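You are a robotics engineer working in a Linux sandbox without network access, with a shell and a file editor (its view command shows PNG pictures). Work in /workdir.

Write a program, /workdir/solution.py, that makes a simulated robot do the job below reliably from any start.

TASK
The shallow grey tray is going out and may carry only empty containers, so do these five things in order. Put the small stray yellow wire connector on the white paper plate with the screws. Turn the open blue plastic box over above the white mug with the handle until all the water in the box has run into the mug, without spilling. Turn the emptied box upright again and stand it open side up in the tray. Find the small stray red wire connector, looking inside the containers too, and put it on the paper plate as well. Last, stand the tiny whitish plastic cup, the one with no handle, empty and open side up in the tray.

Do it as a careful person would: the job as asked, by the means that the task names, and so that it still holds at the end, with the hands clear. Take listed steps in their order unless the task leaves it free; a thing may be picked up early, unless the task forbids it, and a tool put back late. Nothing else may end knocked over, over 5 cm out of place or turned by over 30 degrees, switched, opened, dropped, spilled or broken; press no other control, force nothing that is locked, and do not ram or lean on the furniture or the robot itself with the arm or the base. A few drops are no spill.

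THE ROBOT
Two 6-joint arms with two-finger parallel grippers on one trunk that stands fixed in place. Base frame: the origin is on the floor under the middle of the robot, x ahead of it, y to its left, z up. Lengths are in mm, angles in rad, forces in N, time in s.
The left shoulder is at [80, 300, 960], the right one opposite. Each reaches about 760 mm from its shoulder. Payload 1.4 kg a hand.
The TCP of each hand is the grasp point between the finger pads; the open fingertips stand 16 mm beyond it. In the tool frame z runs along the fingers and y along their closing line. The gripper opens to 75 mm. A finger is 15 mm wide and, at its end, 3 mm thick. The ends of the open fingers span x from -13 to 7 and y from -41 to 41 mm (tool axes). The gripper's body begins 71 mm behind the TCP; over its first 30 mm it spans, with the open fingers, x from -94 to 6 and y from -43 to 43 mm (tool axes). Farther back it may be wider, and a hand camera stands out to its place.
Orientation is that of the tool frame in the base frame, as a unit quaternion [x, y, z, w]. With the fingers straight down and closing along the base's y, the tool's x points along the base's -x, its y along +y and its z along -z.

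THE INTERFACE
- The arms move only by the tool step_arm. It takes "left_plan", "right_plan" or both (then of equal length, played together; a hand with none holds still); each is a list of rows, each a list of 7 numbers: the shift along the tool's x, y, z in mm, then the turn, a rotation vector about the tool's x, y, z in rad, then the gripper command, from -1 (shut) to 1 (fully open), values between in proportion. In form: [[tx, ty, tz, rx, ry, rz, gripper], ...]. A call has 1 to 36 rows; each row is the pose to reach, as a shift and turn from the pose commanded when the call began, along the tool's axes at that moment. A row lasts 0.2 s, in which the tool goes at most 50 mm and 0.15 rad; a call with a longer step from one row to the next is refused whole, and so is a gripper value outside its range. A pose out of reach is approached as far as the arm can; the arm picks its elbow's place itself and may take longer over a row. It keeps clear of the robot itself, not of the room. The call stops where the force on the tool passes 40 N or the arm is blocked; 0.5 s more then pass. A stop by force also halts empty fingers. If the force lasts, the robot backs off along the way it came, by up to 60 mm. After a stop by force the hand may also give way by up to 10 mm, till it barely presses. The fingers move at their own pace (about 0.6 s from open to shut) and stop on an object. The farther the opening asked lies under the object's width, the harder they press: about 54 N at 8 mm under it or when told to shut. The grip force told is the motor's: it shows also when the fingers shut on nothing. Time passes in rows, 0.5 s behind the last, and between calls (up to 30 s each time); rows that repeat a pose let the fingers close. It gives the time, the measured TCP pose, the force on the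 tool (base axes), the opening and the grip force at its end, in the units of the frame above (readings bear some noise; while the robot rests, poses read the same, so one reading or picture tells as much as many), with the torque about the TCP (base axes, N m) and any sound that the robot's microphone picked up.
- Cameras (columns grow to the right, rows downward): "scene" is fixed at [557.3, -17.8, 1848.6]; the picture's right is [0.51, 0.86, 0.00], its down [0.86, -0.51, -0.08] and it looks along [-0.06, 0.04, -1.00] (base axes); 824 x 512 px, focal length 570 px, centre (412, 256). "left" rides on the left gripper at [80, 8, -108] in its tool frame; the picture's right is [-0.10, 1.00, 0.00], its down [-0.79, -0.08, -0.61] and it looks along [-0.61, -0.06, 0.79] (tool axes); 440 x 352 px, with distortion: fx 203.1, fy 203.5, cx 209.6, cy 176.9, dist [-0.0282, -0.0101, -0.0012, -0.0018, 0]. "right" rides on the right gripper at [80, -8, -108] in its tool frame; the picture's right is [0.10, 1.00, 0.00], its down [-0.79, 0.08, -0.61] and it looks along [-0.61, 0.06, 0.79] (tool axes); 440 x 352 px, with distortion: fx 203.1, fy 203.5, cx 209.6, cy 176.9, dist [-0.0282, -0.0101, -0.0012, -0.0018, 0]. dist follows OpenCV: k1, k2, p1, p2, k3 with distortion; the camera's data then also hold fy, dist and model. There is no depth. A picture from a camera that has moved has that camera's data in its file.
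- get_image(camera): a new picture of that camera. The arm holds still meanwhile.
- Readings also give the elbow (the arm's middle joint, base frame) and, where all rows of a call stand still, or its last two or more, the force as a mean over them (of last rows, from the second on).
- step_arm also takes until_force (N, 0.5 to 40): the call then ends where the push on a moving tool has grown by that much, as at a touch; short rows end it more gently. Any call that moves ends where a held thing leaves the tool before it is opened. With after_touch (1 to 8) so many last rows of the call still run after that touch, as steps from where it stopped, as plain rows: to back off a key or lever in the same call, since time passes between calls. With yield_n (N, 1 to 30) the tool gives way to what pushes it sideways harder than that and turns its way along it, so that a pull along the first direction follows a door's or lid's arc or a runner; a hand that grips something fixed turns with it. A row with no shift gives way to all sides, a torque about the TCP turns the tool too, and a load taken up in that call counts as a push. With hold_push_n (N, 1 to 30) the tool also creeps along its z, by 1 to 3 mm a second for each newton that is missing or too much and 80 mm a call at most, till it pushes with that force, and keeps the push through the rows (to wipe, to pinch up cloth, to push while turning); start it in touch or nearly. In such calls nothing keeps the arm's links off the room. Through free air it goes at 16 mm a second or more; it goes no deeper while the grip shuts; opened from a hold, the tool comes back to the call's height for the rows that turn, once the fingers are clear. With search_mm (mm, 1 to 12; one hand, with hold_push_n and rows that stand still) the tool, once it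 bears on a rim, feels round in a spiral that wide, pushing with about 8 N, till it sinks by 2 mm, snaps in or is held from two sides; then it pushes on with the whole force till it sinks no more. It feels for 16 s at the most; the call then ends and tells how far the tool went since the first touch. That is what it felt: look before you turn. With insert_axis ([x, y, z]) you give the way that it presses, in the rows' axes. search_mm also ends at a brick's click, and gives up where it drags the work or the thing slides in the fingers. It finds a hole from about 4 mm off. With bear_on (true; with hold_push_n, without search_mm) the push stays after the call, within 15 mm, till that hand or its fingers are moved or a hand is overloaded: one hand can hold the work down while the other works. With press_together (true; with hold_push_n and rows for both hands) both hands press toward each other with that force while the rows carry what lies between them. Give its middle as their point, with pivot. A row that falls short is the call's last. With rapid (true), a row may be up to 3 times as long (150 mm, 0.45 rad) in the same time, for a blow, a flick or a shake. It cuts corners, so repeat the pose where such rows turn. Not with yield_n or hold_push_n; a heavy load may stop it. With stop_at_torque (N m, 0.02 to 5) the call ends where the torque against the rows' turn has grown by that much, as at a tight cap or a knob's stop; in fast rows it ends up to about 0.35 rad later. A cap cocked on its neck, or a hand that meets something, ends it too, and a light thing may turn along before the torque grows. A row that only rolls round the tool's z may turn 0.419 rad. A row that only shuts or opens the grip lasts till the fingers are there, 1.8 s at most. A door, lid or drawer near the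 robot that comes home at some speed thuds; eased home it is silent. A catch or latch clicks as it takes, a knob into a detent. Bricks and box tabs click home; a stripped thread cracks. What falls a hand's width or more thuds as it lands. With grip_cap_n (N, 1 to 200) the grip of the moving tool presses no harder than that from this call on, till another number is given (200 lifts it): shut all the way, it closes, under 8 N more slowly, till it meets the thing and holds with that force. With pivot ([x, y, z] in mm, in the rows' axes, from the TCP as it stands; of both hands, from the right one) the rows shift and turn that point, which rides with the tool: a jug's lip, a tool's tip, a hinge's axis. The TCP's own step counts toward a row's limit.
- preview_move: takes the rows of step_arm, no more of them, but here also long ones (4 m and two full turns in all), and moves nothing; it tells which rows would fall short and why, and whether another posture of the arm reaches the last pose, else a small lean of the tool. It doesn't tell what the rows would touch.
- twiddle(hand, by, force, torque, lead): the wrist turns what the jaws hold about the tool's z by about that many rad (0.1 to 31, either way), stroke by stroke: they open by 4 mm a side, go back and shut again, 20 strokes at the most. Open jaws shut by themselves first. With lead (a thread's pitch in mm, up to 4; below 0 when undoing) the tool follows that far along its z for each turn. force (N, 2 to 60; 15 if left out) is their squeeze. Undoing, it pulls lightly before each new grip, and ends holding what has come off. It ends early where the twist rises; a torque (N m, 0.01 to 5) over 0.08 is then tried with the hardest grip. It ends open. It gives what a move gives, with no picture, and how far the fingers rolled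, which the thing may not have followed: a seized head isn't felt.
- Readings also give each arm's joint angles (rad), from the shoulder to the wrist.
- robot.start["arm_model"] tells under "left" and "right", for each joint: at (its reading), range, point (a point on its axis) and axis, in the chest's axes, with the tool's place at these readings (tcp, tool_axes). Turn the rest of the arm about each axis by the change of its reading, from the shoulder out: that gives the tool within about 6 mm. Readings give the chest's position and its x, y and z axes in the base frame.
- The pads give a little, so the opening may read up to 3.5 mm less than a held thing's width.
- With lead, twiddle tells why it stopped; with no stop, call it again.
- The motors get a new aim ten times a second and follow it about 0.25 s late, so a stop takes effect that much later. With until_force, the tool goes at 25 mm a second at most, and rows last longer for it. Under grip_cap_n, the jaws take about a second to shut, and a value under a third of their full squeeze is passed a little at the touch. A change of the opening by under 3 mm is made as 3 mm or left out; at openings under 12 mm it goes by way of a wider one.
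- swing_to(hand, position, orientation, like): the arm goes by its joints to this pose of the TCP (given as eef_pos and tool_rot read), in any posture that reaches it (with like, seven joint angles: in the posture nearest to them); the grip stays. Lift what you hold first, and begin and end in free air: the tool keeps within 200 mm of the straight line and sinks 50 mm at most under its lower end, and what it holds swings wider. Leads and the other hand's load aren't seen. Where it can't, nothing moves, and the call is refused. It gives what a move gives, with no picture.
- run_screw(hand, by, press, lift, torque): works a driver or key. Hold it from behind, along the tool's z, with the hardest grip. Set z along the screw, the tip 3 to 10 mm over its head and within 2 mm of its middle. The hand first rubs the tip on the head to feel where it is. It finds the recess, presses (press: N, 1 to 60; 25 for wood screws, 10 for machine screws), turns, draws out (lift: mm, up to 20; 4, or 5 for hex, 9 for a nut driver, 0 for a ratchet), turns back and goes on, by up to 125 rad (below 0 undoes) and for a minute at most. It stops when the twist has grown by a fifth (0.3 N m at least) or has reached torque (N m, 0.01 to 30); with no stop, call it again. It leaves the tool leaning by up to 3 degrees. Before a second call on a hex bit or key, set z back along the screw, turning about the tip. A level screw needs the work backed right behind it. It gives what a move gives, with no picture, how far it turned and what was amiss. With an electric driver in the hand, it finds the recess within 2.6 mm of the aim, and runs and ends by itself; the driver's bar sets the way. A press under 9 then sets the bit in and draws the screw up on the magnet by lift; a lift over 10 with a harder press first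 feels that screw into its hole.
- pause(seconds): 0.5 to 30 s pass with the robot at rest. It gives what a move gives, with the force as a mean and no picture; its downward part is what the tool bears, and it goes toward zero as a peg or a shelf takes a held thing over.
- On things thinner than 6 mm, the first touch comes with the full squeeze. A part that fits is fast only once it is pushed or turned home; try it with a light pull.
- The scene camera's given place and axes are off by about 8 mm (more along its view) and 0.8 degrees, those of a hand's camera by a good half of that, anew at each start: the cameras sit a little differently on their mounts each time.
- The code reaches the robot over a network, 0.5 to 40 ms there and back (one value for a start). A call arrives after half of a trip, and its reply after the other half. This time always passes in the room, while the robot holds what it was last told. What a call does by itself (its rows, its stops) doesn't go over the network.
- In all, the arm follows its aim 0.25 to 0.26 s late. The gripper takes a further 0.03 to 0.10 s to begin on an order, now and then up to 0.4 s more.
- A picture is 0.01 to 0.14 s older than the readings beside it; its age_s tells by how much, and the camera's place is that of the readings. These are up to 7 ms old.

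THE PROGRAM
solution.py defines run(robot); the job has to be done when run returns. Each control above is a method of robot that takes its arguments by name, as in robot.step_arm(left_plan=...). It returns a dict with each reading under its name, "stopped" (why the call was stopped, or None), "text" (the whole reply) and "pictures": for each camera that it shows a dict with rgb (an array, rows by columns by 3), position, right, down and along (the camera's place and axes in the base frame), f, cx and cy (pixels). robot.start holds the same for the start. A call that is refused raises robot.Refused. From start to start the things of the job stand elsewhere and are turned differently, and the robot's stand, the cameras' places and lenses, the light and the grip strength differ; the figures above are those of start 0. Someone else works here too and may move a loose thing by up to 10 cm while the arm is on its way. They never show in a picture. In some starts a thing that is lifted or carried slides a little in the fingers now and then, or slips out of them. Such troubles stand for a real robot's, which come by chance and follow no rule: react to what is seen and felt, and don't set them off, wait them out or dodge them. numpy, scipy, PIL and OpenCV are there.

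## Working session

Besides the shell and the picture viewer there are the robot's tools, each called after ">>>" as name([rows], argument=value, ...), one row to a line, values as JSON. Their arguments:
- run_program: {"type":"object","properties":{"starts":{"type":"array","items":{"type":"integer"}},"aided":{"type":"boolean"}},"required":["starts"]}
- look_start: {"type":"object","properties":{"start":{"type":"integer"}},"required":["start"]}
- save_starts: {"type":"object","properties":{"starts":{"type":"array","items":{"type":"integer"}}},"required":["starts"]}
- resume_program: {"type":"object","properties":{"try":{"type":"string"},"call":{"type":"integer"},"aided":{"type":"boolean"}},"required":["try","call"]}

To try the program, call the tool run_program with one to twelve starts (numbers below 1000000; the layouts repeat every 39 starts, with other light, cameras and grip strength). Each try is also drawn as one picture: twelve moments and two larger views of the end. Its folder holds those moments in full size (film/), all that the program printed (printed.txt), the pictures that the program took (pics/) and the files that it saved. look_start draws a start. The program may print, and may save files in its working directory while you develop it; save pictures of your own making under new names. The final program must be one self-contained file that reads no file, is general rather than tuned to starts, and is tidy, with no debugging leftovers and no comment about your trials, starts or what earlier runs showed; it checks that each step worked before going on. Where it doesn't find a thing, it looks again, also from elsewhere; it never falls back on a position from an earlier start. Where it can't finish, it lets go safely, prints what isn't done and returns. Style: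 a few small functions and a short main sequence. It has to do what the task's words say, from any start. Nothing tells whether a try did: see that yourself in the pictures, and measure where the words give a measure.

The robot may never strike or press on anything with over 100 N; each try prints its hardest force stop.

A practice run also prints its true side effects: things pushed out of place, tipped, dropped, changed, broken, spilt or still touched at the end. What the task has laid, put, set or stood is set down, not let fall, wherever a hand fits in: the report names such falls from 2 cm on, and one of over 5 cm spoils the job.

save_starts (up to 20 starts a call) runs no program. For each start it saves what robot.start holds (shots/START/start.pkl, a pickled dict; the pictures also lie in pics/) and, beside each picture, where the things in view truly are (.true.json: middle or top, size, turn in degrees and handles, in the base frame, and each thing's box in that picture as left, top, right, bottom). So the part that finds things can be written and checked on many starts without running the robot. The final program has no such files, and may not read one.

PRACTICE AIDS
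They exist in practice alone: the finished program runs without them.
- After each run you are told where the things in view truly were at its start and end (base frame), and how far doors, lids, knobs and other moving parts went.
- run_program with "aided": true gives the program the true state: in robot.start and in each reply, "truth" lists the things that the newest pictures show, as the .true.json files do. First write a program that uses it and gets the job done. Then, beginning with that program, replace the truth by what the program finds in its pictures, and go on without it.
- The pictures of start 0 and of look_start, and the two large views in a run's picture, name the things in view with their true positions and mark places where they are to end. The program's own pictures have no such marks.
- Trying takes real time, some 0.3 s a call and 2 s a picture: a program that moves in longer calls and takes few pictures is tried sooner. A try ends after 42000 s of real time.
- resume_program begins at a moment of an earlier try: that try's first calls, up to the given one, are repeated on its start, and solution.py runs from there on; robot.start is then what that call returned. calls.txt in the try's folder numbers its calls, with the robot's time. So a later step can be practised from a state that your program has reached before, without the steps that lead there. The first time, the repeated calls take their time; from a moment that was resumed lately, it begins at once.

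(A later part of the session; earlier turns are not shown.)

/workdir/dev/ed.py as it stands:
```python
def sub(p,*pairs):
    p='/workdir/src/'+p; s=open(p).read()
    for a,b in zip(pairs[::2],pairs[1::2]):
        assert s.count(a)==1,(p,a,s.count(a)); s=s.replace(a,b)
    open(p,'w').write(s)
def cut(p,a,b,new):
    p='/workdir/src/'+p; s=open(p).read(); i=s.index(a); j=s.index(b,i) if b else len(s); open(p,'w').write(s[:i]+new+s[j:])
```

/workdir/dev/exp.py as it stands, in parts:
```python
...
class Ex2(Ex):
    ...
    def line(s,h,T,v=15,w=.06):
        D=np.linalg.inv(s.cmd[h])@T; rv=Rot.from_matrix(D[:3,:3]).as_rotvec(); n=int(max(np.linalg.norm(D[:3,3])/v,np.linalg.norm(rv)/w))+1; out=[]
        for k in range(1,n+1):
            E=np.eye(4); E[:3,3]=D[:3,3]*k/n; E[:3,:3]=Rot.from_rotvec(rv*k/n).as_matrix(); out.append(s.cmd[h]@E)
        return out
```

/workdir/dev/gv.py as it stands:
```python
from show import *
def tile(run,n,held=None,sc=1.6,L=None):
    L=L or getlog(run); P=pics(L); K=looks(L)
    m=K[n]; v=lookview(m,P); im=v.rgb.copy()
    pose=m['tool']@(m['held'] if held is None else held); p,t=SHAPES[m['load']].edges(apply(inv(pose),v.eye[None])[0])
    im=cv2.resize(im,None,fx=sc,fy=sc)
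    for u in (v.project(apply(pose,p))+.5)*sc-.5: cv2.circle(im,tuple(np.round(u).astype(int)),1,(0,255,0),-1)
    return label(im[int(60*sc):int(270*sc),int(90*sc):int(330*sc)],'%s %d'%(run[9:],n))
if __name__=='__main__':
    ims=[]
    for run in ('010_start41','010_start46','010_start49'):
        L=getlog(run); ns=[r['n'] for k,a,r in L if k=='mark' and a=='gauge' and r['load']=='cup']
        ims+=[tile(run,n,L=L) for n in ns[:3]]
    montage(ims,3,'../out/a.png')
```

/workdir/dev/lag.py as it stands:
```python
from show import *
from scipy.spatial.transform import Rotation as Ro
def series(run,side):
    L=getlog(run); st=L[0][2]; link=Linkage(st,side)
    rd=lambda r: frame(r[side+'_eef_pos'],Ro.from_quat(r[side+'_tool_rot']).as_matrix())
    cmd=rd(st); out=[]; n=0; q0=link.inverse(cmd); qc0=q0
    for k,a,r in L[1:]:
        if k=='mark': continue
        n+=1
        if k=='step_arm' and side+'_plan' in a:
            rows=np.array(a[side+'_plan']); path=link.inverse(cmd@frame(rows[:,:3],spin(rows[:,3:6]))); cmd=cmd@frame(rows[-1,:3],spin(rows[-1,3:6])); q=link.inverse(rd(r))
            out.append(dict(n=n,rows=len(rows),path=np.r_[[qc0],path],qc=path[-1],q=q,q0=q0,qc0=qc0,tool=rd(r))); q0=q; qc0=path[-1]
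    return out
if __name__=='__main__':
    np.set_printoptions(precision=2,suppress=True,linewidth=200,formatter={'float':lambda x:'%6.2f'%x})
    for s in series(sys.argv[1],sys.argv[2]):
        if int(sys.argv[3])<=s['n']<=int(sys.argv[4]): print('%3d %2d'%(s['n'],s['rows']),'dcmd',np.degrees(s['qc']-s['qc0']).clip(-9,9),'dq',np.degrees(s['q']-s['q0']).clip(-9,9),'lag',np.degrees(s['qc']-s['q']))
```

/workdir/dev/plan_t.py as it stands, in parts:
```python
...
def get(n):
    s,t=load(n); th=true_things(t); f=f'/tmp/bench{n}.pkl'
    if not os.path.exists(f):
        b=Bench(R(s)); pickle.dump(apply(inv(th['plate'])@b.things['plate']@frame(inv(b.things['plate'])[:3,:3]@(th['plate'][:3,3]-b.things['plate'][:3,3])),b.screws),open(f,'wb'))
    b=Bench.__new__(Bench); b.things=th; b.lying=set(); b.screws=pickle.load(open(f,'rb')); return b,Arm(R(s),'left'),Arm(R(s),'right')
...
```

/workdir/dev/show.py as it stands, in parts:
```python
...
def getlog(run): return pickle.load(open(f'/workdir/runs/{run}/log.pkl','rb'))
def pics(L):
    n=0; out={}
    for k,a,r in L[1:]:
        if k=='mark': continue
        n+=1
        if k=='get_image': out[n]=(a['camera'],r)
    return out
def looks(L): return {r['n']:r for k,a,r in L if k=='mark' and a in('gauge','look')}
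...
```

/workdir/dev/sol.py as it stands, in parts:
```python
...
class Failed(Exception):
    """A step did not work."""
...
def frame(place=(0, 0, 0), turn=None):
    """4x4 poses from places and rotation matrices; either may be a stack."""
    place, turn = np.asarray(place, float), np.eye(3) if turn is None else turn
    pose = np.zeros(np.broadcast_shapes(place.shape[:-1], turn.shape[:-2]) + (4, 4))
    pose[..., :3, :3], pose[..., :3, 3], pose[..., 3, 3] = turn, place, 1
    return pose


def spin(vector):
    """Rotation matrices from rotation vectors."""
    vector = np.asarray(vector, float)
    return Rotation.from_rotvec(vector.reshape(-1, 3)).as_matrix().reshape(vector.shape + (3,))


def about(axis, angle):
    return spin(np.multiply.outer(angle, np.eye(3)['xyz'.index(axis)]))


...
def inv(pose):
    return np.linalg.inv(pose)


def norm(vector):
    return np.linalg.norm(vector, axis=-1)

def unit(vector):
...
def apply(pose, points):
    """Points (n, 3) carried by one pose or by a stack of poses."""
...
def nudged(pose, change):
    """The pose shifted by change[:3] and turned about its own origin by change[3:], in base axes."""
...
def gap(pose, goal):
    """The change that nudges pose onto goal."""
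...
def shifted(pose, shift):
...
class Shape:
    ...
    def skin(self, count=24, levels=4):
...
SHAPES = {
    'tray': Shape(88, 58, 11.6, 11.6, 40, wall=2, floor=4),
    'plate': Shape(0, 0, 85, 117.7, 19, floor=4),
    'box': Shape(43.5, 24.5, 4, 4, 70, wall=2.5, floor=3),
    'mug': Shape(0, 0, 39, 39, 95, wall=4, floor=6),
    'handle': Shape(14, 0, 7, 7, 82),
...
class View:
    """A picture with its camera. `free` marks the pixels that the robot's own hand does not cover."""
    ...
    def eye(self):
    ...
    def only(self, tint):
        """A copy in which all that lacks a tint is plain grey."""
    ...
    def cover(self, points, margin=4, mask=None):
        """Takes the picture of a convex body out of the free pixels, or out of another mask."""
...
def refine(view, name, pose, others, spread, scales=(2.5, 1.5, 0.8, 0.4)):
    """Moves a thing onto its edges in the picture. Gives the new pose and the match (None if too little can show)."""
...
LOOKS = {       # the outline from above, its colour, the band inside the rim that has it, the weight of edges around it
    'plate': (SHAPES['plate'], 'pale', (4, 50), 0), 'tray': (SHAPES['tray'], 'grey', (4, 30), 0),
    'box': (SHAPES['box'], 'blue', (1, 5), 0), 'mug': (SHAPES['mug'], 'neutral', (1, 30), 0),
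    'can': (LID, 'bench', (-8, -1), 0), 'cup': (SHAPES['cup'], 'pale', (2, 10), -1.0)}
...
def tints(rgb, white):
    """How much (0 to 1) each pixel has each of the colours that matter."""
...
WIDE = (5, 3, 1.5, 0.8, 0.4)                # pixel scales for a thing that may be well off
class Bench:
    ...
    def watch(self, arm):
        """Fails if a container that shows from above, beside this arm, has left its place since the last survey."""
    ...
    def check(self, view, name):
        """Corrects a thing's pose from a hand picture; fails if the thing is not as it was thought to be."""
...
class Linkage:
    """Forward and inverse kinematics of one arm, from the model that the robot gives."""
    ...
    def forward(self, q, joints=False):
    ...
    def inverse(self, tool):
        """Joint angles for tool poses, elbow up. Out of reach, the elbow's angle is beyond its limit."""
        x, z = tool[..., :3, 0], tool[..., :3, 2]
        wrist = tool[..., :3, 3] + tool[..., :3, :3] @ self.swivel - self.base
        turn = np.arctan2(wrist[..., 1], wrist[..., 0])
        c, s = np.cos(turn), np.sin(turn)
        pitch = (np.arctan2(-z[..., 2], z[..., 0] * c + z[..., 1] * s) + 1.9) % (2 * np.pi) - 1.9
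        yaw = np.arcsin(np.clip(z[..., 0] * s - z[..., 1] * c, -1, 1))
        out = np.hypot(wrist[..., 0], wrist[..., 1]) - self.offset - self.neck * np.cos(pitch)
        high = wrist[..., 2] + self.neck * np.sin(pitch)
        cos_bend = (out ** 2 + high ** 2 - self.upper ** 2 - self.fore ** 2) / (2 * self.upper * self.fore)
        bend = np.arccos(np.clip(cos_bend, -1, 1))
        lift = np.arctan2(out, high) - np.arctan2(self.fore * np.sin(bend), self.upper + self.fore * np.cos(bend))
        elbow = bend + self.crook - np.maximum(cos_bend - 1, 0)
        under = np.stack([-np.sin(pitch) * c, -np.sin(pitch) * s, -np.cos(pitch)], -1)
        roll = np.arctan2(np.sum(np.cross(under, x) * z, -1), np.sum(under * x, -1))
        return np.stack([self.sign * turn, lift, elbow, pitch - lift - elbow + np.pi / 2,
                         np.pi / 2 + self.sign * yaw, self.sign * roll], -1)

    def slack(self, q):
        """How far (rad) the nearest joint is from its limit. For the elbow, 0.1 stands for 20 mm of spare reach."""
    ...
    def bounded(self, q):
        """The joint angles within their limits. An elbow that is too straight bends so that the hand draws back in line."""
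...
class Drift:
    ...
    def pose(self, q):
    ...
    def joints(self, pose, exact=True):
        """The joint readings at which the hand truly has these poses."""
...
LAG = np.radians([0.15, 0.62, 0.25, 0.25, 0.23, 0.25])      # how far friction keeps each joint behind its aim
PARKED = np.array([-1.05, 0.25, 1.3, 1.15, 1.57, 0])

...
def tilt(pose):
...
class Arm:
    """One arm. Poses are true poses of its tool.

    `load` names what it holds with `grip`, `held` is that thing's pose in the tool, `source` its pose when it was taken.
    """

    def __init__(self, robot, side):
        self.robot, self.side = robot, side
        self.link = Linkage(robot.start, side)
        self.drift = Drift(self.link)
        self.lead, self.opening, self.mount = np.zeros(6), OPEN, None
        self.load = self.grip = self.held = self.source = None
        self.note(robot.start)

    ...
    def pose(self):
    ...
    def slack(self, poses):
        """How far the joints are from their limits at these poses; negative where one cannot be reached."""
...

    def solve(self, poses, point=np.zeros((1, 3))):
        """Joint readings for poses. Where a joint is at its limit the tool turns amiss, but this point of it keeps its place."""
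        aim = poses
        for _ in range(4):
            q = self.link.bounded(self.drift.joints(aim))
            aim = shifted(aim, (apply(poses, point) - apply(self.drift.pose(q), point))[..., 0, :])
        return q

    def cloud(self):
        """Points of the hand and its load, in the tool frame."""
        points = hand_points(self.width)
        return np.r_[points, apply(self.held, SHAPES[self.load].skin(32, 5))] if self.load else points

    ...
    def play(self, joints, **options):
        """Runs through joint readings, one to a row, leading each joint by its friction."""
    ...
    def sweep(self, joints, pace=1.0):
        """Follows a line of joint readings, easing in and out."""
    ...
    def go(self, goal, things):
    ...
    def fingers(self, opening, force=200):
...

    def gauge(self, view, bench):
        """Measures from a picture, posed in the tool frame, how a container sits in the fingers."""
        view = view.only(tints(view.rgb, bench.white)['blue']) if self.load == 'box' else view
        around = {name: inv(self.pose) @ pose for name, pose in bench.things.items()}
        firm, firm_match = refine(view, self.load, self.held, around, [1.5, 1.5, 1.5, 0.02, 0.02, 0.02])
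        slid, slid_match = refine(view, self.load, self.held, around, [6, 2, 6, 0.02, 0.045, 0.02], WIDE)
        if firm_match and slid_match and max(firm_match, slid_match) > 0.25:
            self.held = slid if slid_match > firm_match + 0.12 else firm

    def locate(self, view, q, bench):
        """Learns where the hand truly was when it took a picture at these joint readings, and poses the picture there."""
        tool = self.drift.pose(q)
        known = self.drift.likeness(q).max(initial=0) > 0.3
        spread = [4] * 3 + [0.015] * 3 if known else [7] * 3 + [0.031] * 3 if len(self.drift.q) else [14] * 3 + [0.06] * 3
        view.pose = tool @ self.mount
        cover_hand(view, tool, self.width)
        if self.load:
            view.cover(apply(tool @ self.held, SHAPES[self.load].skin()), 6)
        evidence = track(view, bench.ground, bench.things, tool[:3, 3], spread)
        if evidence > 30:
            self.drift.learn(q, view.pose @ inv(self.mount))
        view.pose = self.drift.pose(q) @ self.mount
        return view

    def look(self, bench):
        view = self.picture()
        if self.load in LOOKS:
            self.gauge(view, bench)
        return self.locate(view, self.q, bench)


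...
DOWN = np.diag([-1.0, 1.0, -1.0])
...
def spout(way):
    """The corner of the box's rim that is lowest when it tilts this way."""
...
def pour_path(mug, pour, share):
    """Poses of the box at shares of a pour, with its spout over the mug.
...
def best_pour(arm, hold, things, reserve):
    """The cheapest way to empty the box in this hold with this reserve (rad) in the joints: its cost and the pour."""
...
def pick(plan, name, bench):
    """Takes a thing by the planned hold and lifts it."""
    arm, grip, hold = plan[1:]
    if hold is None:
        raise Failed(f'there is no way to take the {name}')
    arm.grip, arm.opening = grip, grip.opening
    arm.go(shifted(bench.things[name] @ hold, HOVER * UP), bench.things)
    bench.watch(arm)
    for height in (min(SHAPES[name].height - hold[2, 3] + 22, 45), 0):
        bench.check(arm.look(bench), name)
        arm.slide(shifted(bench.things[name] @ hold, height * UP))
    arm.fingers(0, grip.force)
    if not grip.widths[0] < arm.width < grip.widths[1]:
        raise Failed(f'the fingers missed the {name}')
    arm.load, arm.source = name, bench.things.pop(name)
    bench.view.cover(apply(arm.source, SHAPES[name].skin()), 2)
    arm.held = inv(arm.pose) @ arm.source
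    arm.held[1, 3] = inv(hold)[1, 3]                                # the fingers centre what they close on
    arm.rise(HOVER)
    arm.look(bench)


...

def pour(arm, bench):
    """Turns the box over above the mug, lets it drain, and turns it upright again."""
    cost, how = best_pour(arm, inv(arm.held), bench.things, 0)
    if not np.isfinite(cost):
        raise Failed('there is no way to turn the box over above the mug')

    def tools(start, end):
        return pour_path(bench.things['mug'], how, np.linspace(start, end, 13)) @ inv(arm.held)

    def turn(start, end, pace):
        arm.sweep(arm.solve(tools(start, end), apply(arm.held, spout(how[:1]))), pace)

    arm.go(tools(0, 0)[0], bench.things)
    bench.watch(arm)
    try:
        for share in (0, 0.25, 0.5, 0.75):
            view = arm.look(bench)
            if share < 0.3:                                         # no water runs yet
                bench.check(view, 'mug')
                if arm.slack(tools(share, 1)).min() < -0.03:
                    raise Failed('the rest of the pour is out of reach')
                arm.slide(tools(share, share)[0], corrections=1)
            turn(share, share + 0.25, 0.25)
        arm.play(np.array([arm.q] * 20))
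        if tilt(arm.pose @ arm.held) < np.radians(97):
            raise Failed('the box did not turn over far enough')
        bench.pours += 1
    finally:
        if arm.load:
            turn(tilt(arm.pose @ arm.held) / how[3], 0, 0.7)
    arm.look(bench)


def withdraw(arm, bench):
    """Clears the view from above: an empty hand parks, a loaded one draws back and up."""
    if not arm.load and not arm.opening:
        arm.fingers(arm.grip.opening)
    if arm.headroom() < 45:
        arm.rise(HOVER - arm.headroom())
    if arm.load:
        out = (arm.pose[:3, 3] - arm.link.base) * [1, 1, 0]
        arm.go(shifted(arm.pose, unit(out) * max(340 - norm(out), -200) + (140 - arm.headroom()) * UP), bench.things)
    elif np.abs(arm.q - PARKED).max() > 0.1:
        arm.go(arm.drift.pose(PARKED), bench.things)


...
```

View /workdir/out/a.png

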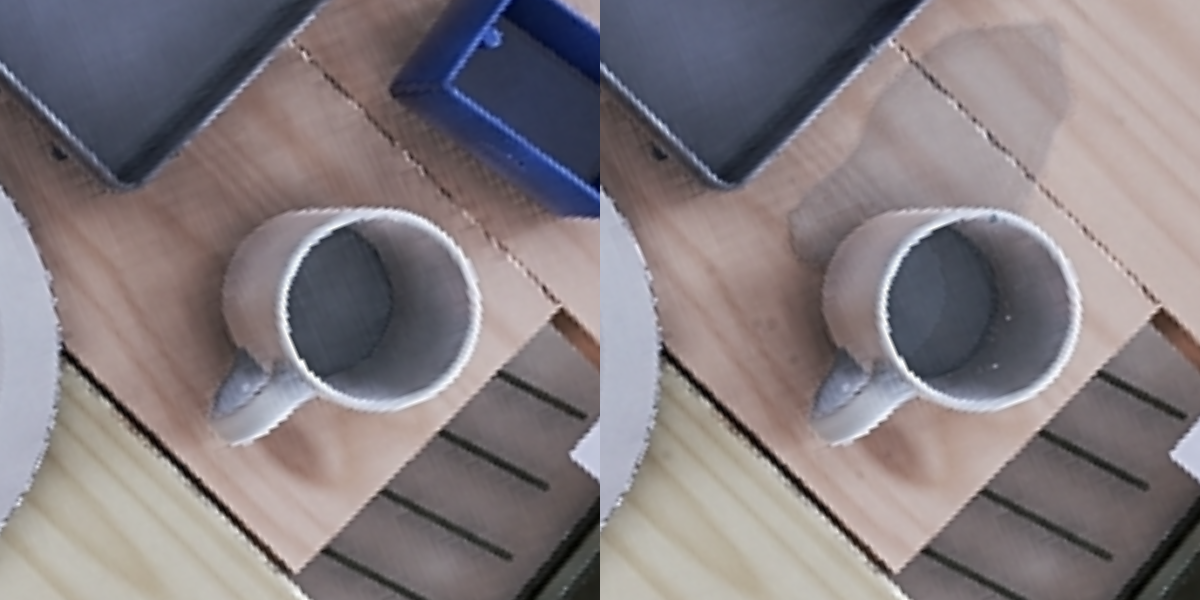

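```bash
cd /workdir/dev; cat > t.py <<'E'
from lag import *
np.set_printoptions(precision=1,suppress=True,linewidth=200,formatter={'float':lambda x:'%7.1f'%x})
run='011_start111'; L=getlog(run); K=looks(L); link=Linkage(L[0][2],'left')
for s in series(run,'left'):
    if 57<=s['n']<=62:
        print(s['n'],s['rows'],'read',np.degrees(s['q']))
        for q in s['path'][::4]: print('    ',np.degrees(q),link.forward(q)[:3,3])
E
python3 t.py
```

```text
57 23 read [   22.9    57.1    46.1    40.8   115.3   -48.5]
     [   14.2    49.9    49.6    39.9    86.9   -39.8] [  651.6   170.6   943.2]
     [   15.6    51.2    49.2    39.8    91.1   -40.8] [  651.5   167.7   934.1]
     [   17.5    52.3    49.9    39.0    97.2   -42.9] [  650.8   167.1   925.5]
     [   19.3    53.6    48.8    39.0   103.3   -44.9] [  651.9   165.4   924.7]
     [   21.1    55.2    47.8    39.2   109.4   -46.9] [  651.0   163.9   921.6]
     [   22.8    57.0    46.0    39.9   115.1   -48.9] [  649.9   162.0   921.5]
59 36 read [   30.3    69.7    33.2    70.7   142.6   -57.7]
     [   23.0    57.3    45.7    40.0   116.1   -49.2] [  649.8   161.6   921.6]
     [   24.1    60.0    41.1    44.6   117.8   -49.0] [  644.8   155.5   917.7]
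     [   25.8    62.6    38.2    45.6   123.8   -50.9] [  644.0   152.2   918.3]
     [   27.4    65.5    35.1    46.4   129.8   -52.9] [  643.0   148.6   918.6]
     [   28.6    67.0    35.0    47.0   134.9   -54.7] [  636.8   148.2   914.9]
     [   29.3    67.6    34.9    51.3   137.6   -55.7] [  624.3   152.8   912.6]
     [   29.7    68.0    34.8    56.1   139.7   -56.5] [  611.9   158.4   910.6]
     [   30.0    68.3    34.7    61.6   141.0   -56.9] [  598.9   165.0   909.8]
     [   30.4    68.7    34.6    66.7   142.5   -57.6] [  587.1   170.8   910.3]
     [   30.6    69.0    34.5    69.9   143.6   -58.0] [  580.3   174.0   911.3]
60 1 read [   30.6    68.2    36.4    69.5   142.6   -57.1]
     [   30.6    69.0    34.5    69.9   143.6   -58.0] [  580.3   174.0   911.3]
62 36 read [   34.2    74.7    38.5    35.3   163.4   -78.4]
     [   30.8    66.5    37.2    69.1   143.0   -57.1] [  576.5   172.7   918.9]
     [   31.1    68.5    35.9    73.1   145.4   -57.6] [  570.3   176.9   915.6]
     [   31.5    69.1    35.8    77.5   147.4   -58.7] [  562.0   180.5   918.6]
     [   32.0    69.8    35.8    81.1   149.9   -60.0] [  556.4   182.1   921.9]
     [   32.7    71.0    35.9    81.9   153.5   -62.5] [  557.5   178.7   923.9]
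     [   33.5    72.3    36.3    74.1   158.1   -66.9] [  571.3   165.5   921.2]
     [   33.8    73.0    36.9    64.2   160.5   -70.3] [  585.1   153.8   918.9]
     [   34.1    73.5    37.5    54.5   162.2   -73.2] [  596.9   143.9   918.0]
     [   34.3    74.1    38.0    44.7   163.5   -75.9] [  607.3   135.2   918.0]
     [   34.4    74.9    38.4    34.7   164.6   -78.7] [  616.6   127.5   916.8]
```

```bash
cd /workdir/dev; python3 - <<'E'
from ed import *
sub('35_kin.py',"pitch - lift - elbow + np.pi / 2,","pitch - lift - bend - self.crook + np.pi / 2,")
cut('40_arm.py','    def solve(self','    def cloud(self','''    def solve(self, poses, point=(0, 0, 0)):
        """Joint readings for poses. Where a joint is at its limit the tool turns amiss, but this point of it keeps its place."""
        q, (low, high) = self.link.bounded(self.drift.joints(poses)), (self.link.low, self.link.high)
        for _ in range(4):
            trials = self.drift.pose(q[..., None, :] + 1e-4 * np.eye(7, 6))
            miss = gap(trials @ frame(point), poses[..., None, :, :] @ frame(point)) * [1, 1, 1, 50, 50, 50]
            slopes = (miss[..., 6:, :] - miss[..., :6, :]) * 1e4 * ((low < q) & (q < high))[..., None]
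            step = np.linalg.solve(slopes @ np.swapaxes(slopes, -1, -2) + 300 * np.eye(6), slopes @ miss[..., 6, :, None])
            q = np.clip(q + np.clip(step[..., 0], -0.1, 0.1), low, high)
        return q

''')
cut('40_arm.py','    def gauge(self','    def locate(self','''    def seated(self, held):
        """The nearest pose of the load that the pads allow: slid along them and turned about the closing line."""
        return nudged(self.seat, gap(self.seat, held) * [1, 0, 1, 0, 1, 0])

    def gauge(self, view, bench):
        """Measures from a picture, posed in the tool frame, how a container has slid in the fingers."""
        view = view.only(tints(view.rgb, bench.white)['blue']) if self.load == 'box' else view
        around = {name: inv(self.pose) @ pose for name, pose in bench.things.items()}
        last, fits = self.seated(self.held), []
        for turn in (None, 0, -0.1, 0.1):
            held = last
            if turn is not None:
                held = refine(view, self.load, frame(turn=about('y', turn)) @ last, around, [6, 0, 6, 0, 0.05, 0], WIDE)[0]
            held, match = refine(view, self.load, held, around, [1.5, 0.8, 1.5, 0.012, 0.025, 0.012])
            slide = gap(last, held)
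            fits.append(((match or 0) - DOUBT[self.load] * np.hypot(norm(slide[:3]), 60 * norm(slide[3:])), held))
        match, held = max(fits, key=lambda fit: fit[0])
        self.held = held if match > 0.15 else self.held

''')
sub('40_arm.py','''PARKED = np''','''DOUBT = {'box': 0.006, 'cup': 0.015}                        # the loss of match that each mm of a slide has to make up for
PARKED = np''',
'''    `load` names what it holds with `grip`, `held` is that thing's pose in the tool, `source` its pose when it was taken.
''','''    `load` names what it holds with `grip`. `seat` is that thing's planned pose in the tool, `held` its measured one,
    and `source` its pose on the bench when it was taken.
''',"self.load = self.grip = self.held =","self.load = self.grip = self.seat = self.held =",
"if self.load in LOOKS:","if self.load in DOUBT:")
sub('60_steps.py','''    arm.load, arm.source = name, bench.things.pop(name)
    bench.view.cover(apply(arm.source, SHAPES[name].skin()), 2)
    arm.held = inv(arm.pose) @ arm.source
    arm.held[1, 3] = inv(hold)[1, 3]                                # the fingers centre what they close on
''','''    arm.load, arm.source, arm.seat = name, bench.things.pop(name), inv(hold)
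    arm.held = arm.seated(inv(arm.pose) @ arm.source)
    bench.view.cover(apply(arm.source, SHAPES[name].skin()), 2)
''',"apply(arm.held, spout(how[:1]))","apply(arm.held, spout(how[:1]))[0]")
E
python3 build.py; cat > t.py <<'E'
from plan_t import *
import sol as S
# push the mug out of reach step by step and see what the spout does
for n in (33,14,15,7):
    b,L,Rr=get(n); h=frame([0,0,45],DOWN@about('y',np.radians(-50)))@frame([4,0,0]); c,how=best_pour(L,h,b.things,0.04)
    for far,turn in ((0,0),(20,0),(40,0),(60,0),(0,12),(0,-12),(20,12),(20,-12)):
        mug=shifted(b.things['mug'],far*unit((b.things['mug'][:3,3]-L.link.base)*[1,1,0])); h2=h@frame(turn=about('y',np.radians(turn)))
        B=pour_path(mug,how,np.linspace(0,1,49)); T=B@h2; pt=apply(inv(h2),spout(how[:1]))[0]; t0=time.time(); q=L.solve(T,pt); dt=time.time()-t0
        got=L.drift.pose(q); e=gap(got@frame(pt),T@frame(pt))
        print(n,far,turn,'slack %.2f'%L.slack(T).min(),'spout %.1f'%norm(e[:,:3]).max(),'turn %.1f'%np.degrees(norm(e[:,3:]).max()),'step %.1f'%np.degrees(np.abs(np.diff(q,axis=0)).max()),'tilt %.0f'%np.degrees(tilt(got[-1]@inv(h2))),'%.2fs'%dt)
E
python3 t.py
```

```text
33 0 0 slack 0.11 spout 0.0 turn 0.0 step 6.7 tilt 115 0.00s
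33 20 0 slack 0.01 spout 0.0 turn 0.0 step 6.7 tilt 115 0.00s
33 40 0 slack -0.05 spout 0.6 turn 3.6 step 5.1 tilt 115 0.00s
33 60 0 slack -0.06 spout 1.6 turn 7.8 step 4.3 tilt 114 0.00s
33 0 12 slack -0.39 spout 0.6 turn 4.7 step 18.1 tilt 111 0.00s
33 0 -12 slack 0.25 spout 0.0 turn 0.0 step 3.3 tilt 115 0.00s
33 20 12 slack -0.38 spout 2.8 turn 7.6 step 15.0 tilt 111 0.00s
33 20 -12 slack 0.17 spout 0.0 turn 0.0 step 3.4 tilt 115 0.00s
14 0 0 slack 0.11 spout 0.0 turn 0.0 step 6.7 tilt 115 0.00s
14 20 0 slack 0.01 spout 0.0 turn 0.0 step 6.8 tilt 115 0.00s
14 40 0 slack -0.05 spout 0.6 turn 3.5 step 5.1 tilt 115 0.00s
14 60 0 slack -0.06 spout 1.6 turn 7.6 step 4.3 tilt 114 0.00s
14 0 12 slack -0.39 spout 0.6 turn 4.8 step 18.9 tilt 111 0.00s
14 0 -12 slack 0.26 spout 0.0 turn 0.0 step 3.3 tilt 115 0.00s
14 20 12 slack -0.38 spout 2.1 turn 7.5 step 14.0 tilt 111 0.00s
14 20 -12 slack 0.18 spout 0.0 turn 0.0 step 3.4 tilt 115 0.00s
15 0 0 slack 0.08 spout 0.0 turn 0.0 step 7.1 tilt 115 0.00s
15 20 0 slack 0.09 spout 0.0 turn 0.0 step 7.0 tilt 115 0.00s
15 40 0 slack 0.04 spout 0.0 turn 0.0 step 7.0 tilt 115 0.00s
15 60 0 slack -0.05 spout 0.4 turn 2.3 step 5.3 tilt 115 0.00s
15 0 12 slack -0.43 spout 0.7 turn 6.2 step 26.5 tilt 111 0.00s
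15 0 -12 slack 0.30 spout 0.0 turn 0.0 step 3.3 tilt 115 0.00s
15 20 12 slack -0.42 spout 0.5 turn 5.7 step 24.5 tilt 111 0.00s
15 20 -12 slack 0.29 spout 0.0 turn 0.0 step 3.4 tilt 115 0.00s
7 0 0 slack 0.18 spout 0.0 turn 0.0 step 4.1 tilt 115 0.00s
7 20 0 slack 0.13 spout 0.0 turn 0.0 step 4.2 tilt 115 0.00s
7 40 0 slack 0.03 spout 0.0 turn 0.0 step 4.3 tilt 115 0.00s
7 60 0 slack -0.05 spout 0.3 turn 2.1 step 4.5 tilt 115 0.00s
7 0 12 slack -0.03 spout 0.1 turn 1.5 step 11.9 tilt 114 0.00s
7 0 -12 slack 0.34 spout 0.0 turn 0.0 step 2.5 tilt 115 0.00s
7 20 12 slack -0.02 spout 0.1 turn 1.0 step 11.9 tilt 114 0.00s
7 20 -12 slack 0.26 spout 0.0 turn 0.0 step 2.5 tilt 115 0.00s
```

```bash
cd /workdir/dev; python3 - <<'E'
from ed import *
cut('60_steps.py','def pour(arm','def withdraw(','''def pour(arm, bench):
    """Turns the box over above the mug, lets it drain, and turns it upright again."""
    cost, how = best_pour(arm, inv(arm.held), bench.things, 0)
    if not np.isfinite(cost):
        raise Failed('there is no way to turn the box over above the mug')
    lip = spout(how[0])

    def boxes(start, end):
        return pour_path(bench.things['mug'], how, np.linspace(start, end, 19))

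    def joints(start, end):
        return arm.solve(boxes(start, end) @ inv(arm.held), (arm.held @ frame(lip))[:3, 3])

    arm.go(boxes(0, 0)[0] @ inv(arm.held), bench.things)
    bench.watch(arm)
    try:
        for share in np.arange(6) / 6:
            view = arm.look(bench)
            if share < 0.3:                                         # no water runs yet
                bench.check(view, 'mug')
                miss = gap(arm.drift.pose(joints(share, 1)) @ arm.held @ frame(lip), boxes(share, 1) @ frame(lip))
                if norm(miss[:, :3]).max() > 4 or norm(miss[:, 3:]).max() > 0.12:
                    raise Failed('the rest of the pour is out of reach')
            arm.sweep(joints(share, share + 1 / 6), 0.25)
        arm.play(np.array([arm.q] * 20))
        if tilt(arm.pose @ arm.held) < np.radians(97):
            raise Failed('the box did not turn over far enough')
        bench.pours += 1
    finally:
        if arm.load:
            arm.sweep(joints(tilt(arm.pose @ arm.held) / how[3], 0), 0.7)
    arm.look(bench)


''')
E
python3 build.py; cat > gt2.py <<'E'
from gv import *
import sol as S,glob,types
for run in sys.argv[1:]:
    L=getlog(run); P=pics(L); line=run[9:]+':'; white=[r['white'] for k,a,r in L if k=='mark' and a=='survey'][0]; last=None; t0=time.time() if 0 else 0
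    class A(S.Arm):
        pose=None
        def __init__(s): pass
    arm=A()
    for k,a,r in L:
        if k=='mark' and a=='gauge':
            if last is None or not np.allclose(last,r['before']):
                seat=r['before'].copy()
                if r['load']=='box':
                    i=np.abs(seat[1,:2]).argmax(); ax=seat[:3,i]*np.sign(seat[1,i]); seat[:3,:3]=spin(np.cross(ax,[0,1,0]))@seat[:3,:3]
                arm.seat=arm.held=seat
            last=r['held']; held=arm.held
            v=View(P[r['n']][1]['pictures'][r['side']]); v.pose=r['mount']
            arm.load=r['load']; arm.pose=r['tool']; b=types.SimpleNamespace(white=white,things=r['things'])
            M={}; old=S.refine
            def rf(*a,**k): x=old(*a,**k); M[x[0].tobytes()]=x[1] or 0; return x
            S.refine=rf; arm.gauge(v,b); S.refine=old; m=M.get(arm.held.tobytes(),0)
            g=inv(arm.held); e=gap(inv(held),g); big=norm(e[:3])>3 or norm(e[3:])>0.05
            line+=' %s%d:%.0f'%(r['load'][0],r['n'],100*m)+('[%.0f %.0f %.0f|%.0f]'%(*e[:3],np.degrees(norm(e[3:]))) if big else '')
            if norm(e[:3])>5.5 or norm(e[3:])>0.09 or m<0.33: pickle.dump(tile(run,r['n'],arm.held,1.0,L),open(f'/tmp/g_{run}_{r["n"]}.pkl','wb'))
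    print(line,flush=True)
E
rm -f /tmp/g_*; export OMP_NUM_THREADS=1; cd ../runs; A=$(ls -d 011_* 010_* 009_*); cd ../dev; (timeout 550 python3 gt2.py $(echo $A | cut -d' ' -f1-13) > /tmp/d1.txt 2>&1 & timeout 550 python3 gt2.py $(echo $A | cut -d' ' -f14-) > /tmp/d2.txt 2>&1; wait); cat /tmp/d1.txt /tmp/d2.txt; ls /tmp/g_* | wc -l
```

```text
1: b45:40[-2 4 4|1] b47:39 b51:40 b68:49 b70:57 b73:61[-2 -0 -3|5] b75:63 b77:56 b79:60 b82:59[3 0 3|6] b84:53 b88:57 c123:32 c126:59 c130:64
11: b43:48 b45:53 b48:65 b50:65 b52:59 b54:60 b57:52 b59:56[2 -2 9|1] b61:54 c97:40 c99:45 c103:51
4: b41:54 b43:48 b48:38 b50:41 b52:47 b54:49 b57:49 b60:52 b62:61 c98:34 c101:46 c103:66
41: b42:54 b47:54 b50:55 b66:56 b69:55[2 1 2|4] b72:61[-2 -0 -2|5] b75:62 b77:53 b81:50[1 1 1|3] b83:64 b85:64 c124:45 c126:39[-0 -1 -2|3] c128:53
44: b43:50[-3 -1 -2|2] b45:64[3 1 3|4] b49:65[-2 0 -3|4] b53:66 b55:57 b59:65[3 0 3|4] b61:68 b63:70[1 -1 3|2]
45: b41:57 b43:68[3 0 2|4] b47:66[-2 0 -3|4] b50:64 b52:61 b56:68[4 0 3|5] b58:68 b60:69
46: b47:60[-4 1 3|4] b49:45[2 -1 -2|3] b52:46 b56:52 b58:55 b62:47[-0 -1 -1|3] b64:52 b66:48 c102:34[0 -0 3|1] c105:64[-0 1 0|3] c108:69[0 -0 1|3]
47: b44:62 b46:57 b50:62[2 0 -3|5] b54:62 b56:59 b60:55[-6 -0 2|2] b62:72 b65:62 c97:30 c99:62 c101:66
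48: b41:53 b43:68[3 -0 2|3] b46:62 b50:63 b52:62 b56:67[3 -0 2|3] b58:65 b60:63 c93:37[0 -2 2|1] c95:65 c98:68
49: b41:53 b43:55 b47:44 b51:36 b53:49 b57:55 b60:70[2 -0 2|3] b63:67 c97:36 c100:44 c103:64
51: b39:72 b41:65 b45:68[2 -0 -2|3] b49:65 b51:64 b55:64[-3 -0 2|3] b57:70 b60:70 c96:37 c99:58 c101:64
52: b46:57 b49:56[2 0 4|0] b53:47 b56:44 b58:47[-3 -0 1|6] b62:55[3 0 -1|6] b64:56[-0 0 11|3] b67:59 c105:60 c107:44[0 -3 0|2] c110:53
53: b43:67 b46:52[2 0 1|5] b50:38[-2 0 5|1] b54:36 b56:39[2 -0 -3|3]
66: b43:38 b45:38 b48:43 b67:52 b69:58[-2 -0 2|4] b73:63[2 0 -2|3] b76:63 b78:56 b82:61[-5 -0 4|3] b84:69 b86:69[0 0 5|3] c128:44 c130:43 c133:62
76: b47:33 b49:44[0 -1 4|3] b52:44 b69:47 b71:62[4 0 3|5] b75:66[-3 0 0|6] b79:64 b81:51 b85:62[5 -0 3|5] b87:64 b90:62 c127:42 c130:56[0 0 -3|4] c133:59
102: b47:59[-2 0 -3|1] b50:54 b54:62[1 -0 -2|3] b57:65 b59:62 b63:54[-2 0 2|3] b66:51 b69:55 c104:37 c107:65 c110:69
108: b42:59 b45:46 b49:59 b53:57 b55:48 b59:44 b62:63[-2 1 2|4] b65:62 c99:41 c103:58 c105:67
111: b47:74 b51:56[2 -0 5|5] b54:46[-3 1 3|4] b58:43[-0 0 3|6] b61:47 b67:50[-1 -1 -1|5] b71:26 b74:24 c117:48 c120:47 c123:54
112: b47:59 b51:48 b55:56 b59:60 b61:57 b65:37[2 -1 2|4] b68:42 b70:36 c106:45 c109:64 c112:68
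113: b45:59 b48:54 b52:58 b56:58 b58:61 b62:53 b65:58 b67:57 c100:37 c103:41 c106:50
83: b45:47 b48:44 b51:34 b54:36 b56:36 b60:42 b64:28[4 -0 2|4] b66:23 c103:35 c106:38 c109:43
84: b52:55 b56:59[2 0 2|4] b60:65[-2 1 -2|3] b64:65 b66:61 b70:59[2 -0 2|3] b73:56 b76:61 c113:37 c116:68 c119:70
92: b46:45 b49:44 b53:59 b57:57 b59:47 b63:45 b66:48[-1 1 2|3] b68:49 c106:36 c109:63 c112:67
93: b46:55 b49:54 b52:41 b56:42 b58:43 b62:53 b66:38[3 -0 1|3] b69:46 c103:33 c106:65 c109:68
95: b51:54 b55:56[2 1 9|2] b59:62 b63:54 b65:52 b69:56 b72:66 b75:71 c109:37 c112:57[0 3 -2|2] c115:66
97: b49:71 b53:57[3 -1 6|8] b57:40 b61:44 b63:56 b67:57 b71:71 b73:71 c112:38 c115:64 c117:66
99: b48:68[-3 1 -0|1] b52:55[3 -0 -2|3] b56:45 b60:40 b62:39 b66:53 b70:70[-3 0 3|4] b73:58 c113:43 c116:65 c119:70
22
```

```bash
cd /workdir; ls; wc -l src/*.py; cat dev/build.py; cat solution.py
```

```text
dev
out
pics
runs
shots
solution.py
src
src_v1
src_v2
start0
  164 src/10_base.py
  179 src/20_vision.py
   55 src/25_track.py
  238 src/27_find.py
   56 src/30_hand.py
   66 src/35_kin.py
   42 src/38_drift.py
  212 src/40_arm.py
  152 src/50_plan.py
  193 src/60_steps.py
 1357 total
import glob,sys
def source(upto='99'):
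    return ''.join(open(f).read() for f in sorted(glob.glob('/workdir/src/[0-9]*.py')) if f.split('/')[-1][:2]<=upto)
if __name__=='__main__':
    open('/workdir/dev/sol.py','w').write(source())
    if len(sys.argv)>1: open('/workdir/solution.py','w').write(source())
import sys; sys.path.insert(0,'/workdir/dev')
from harness import run
```

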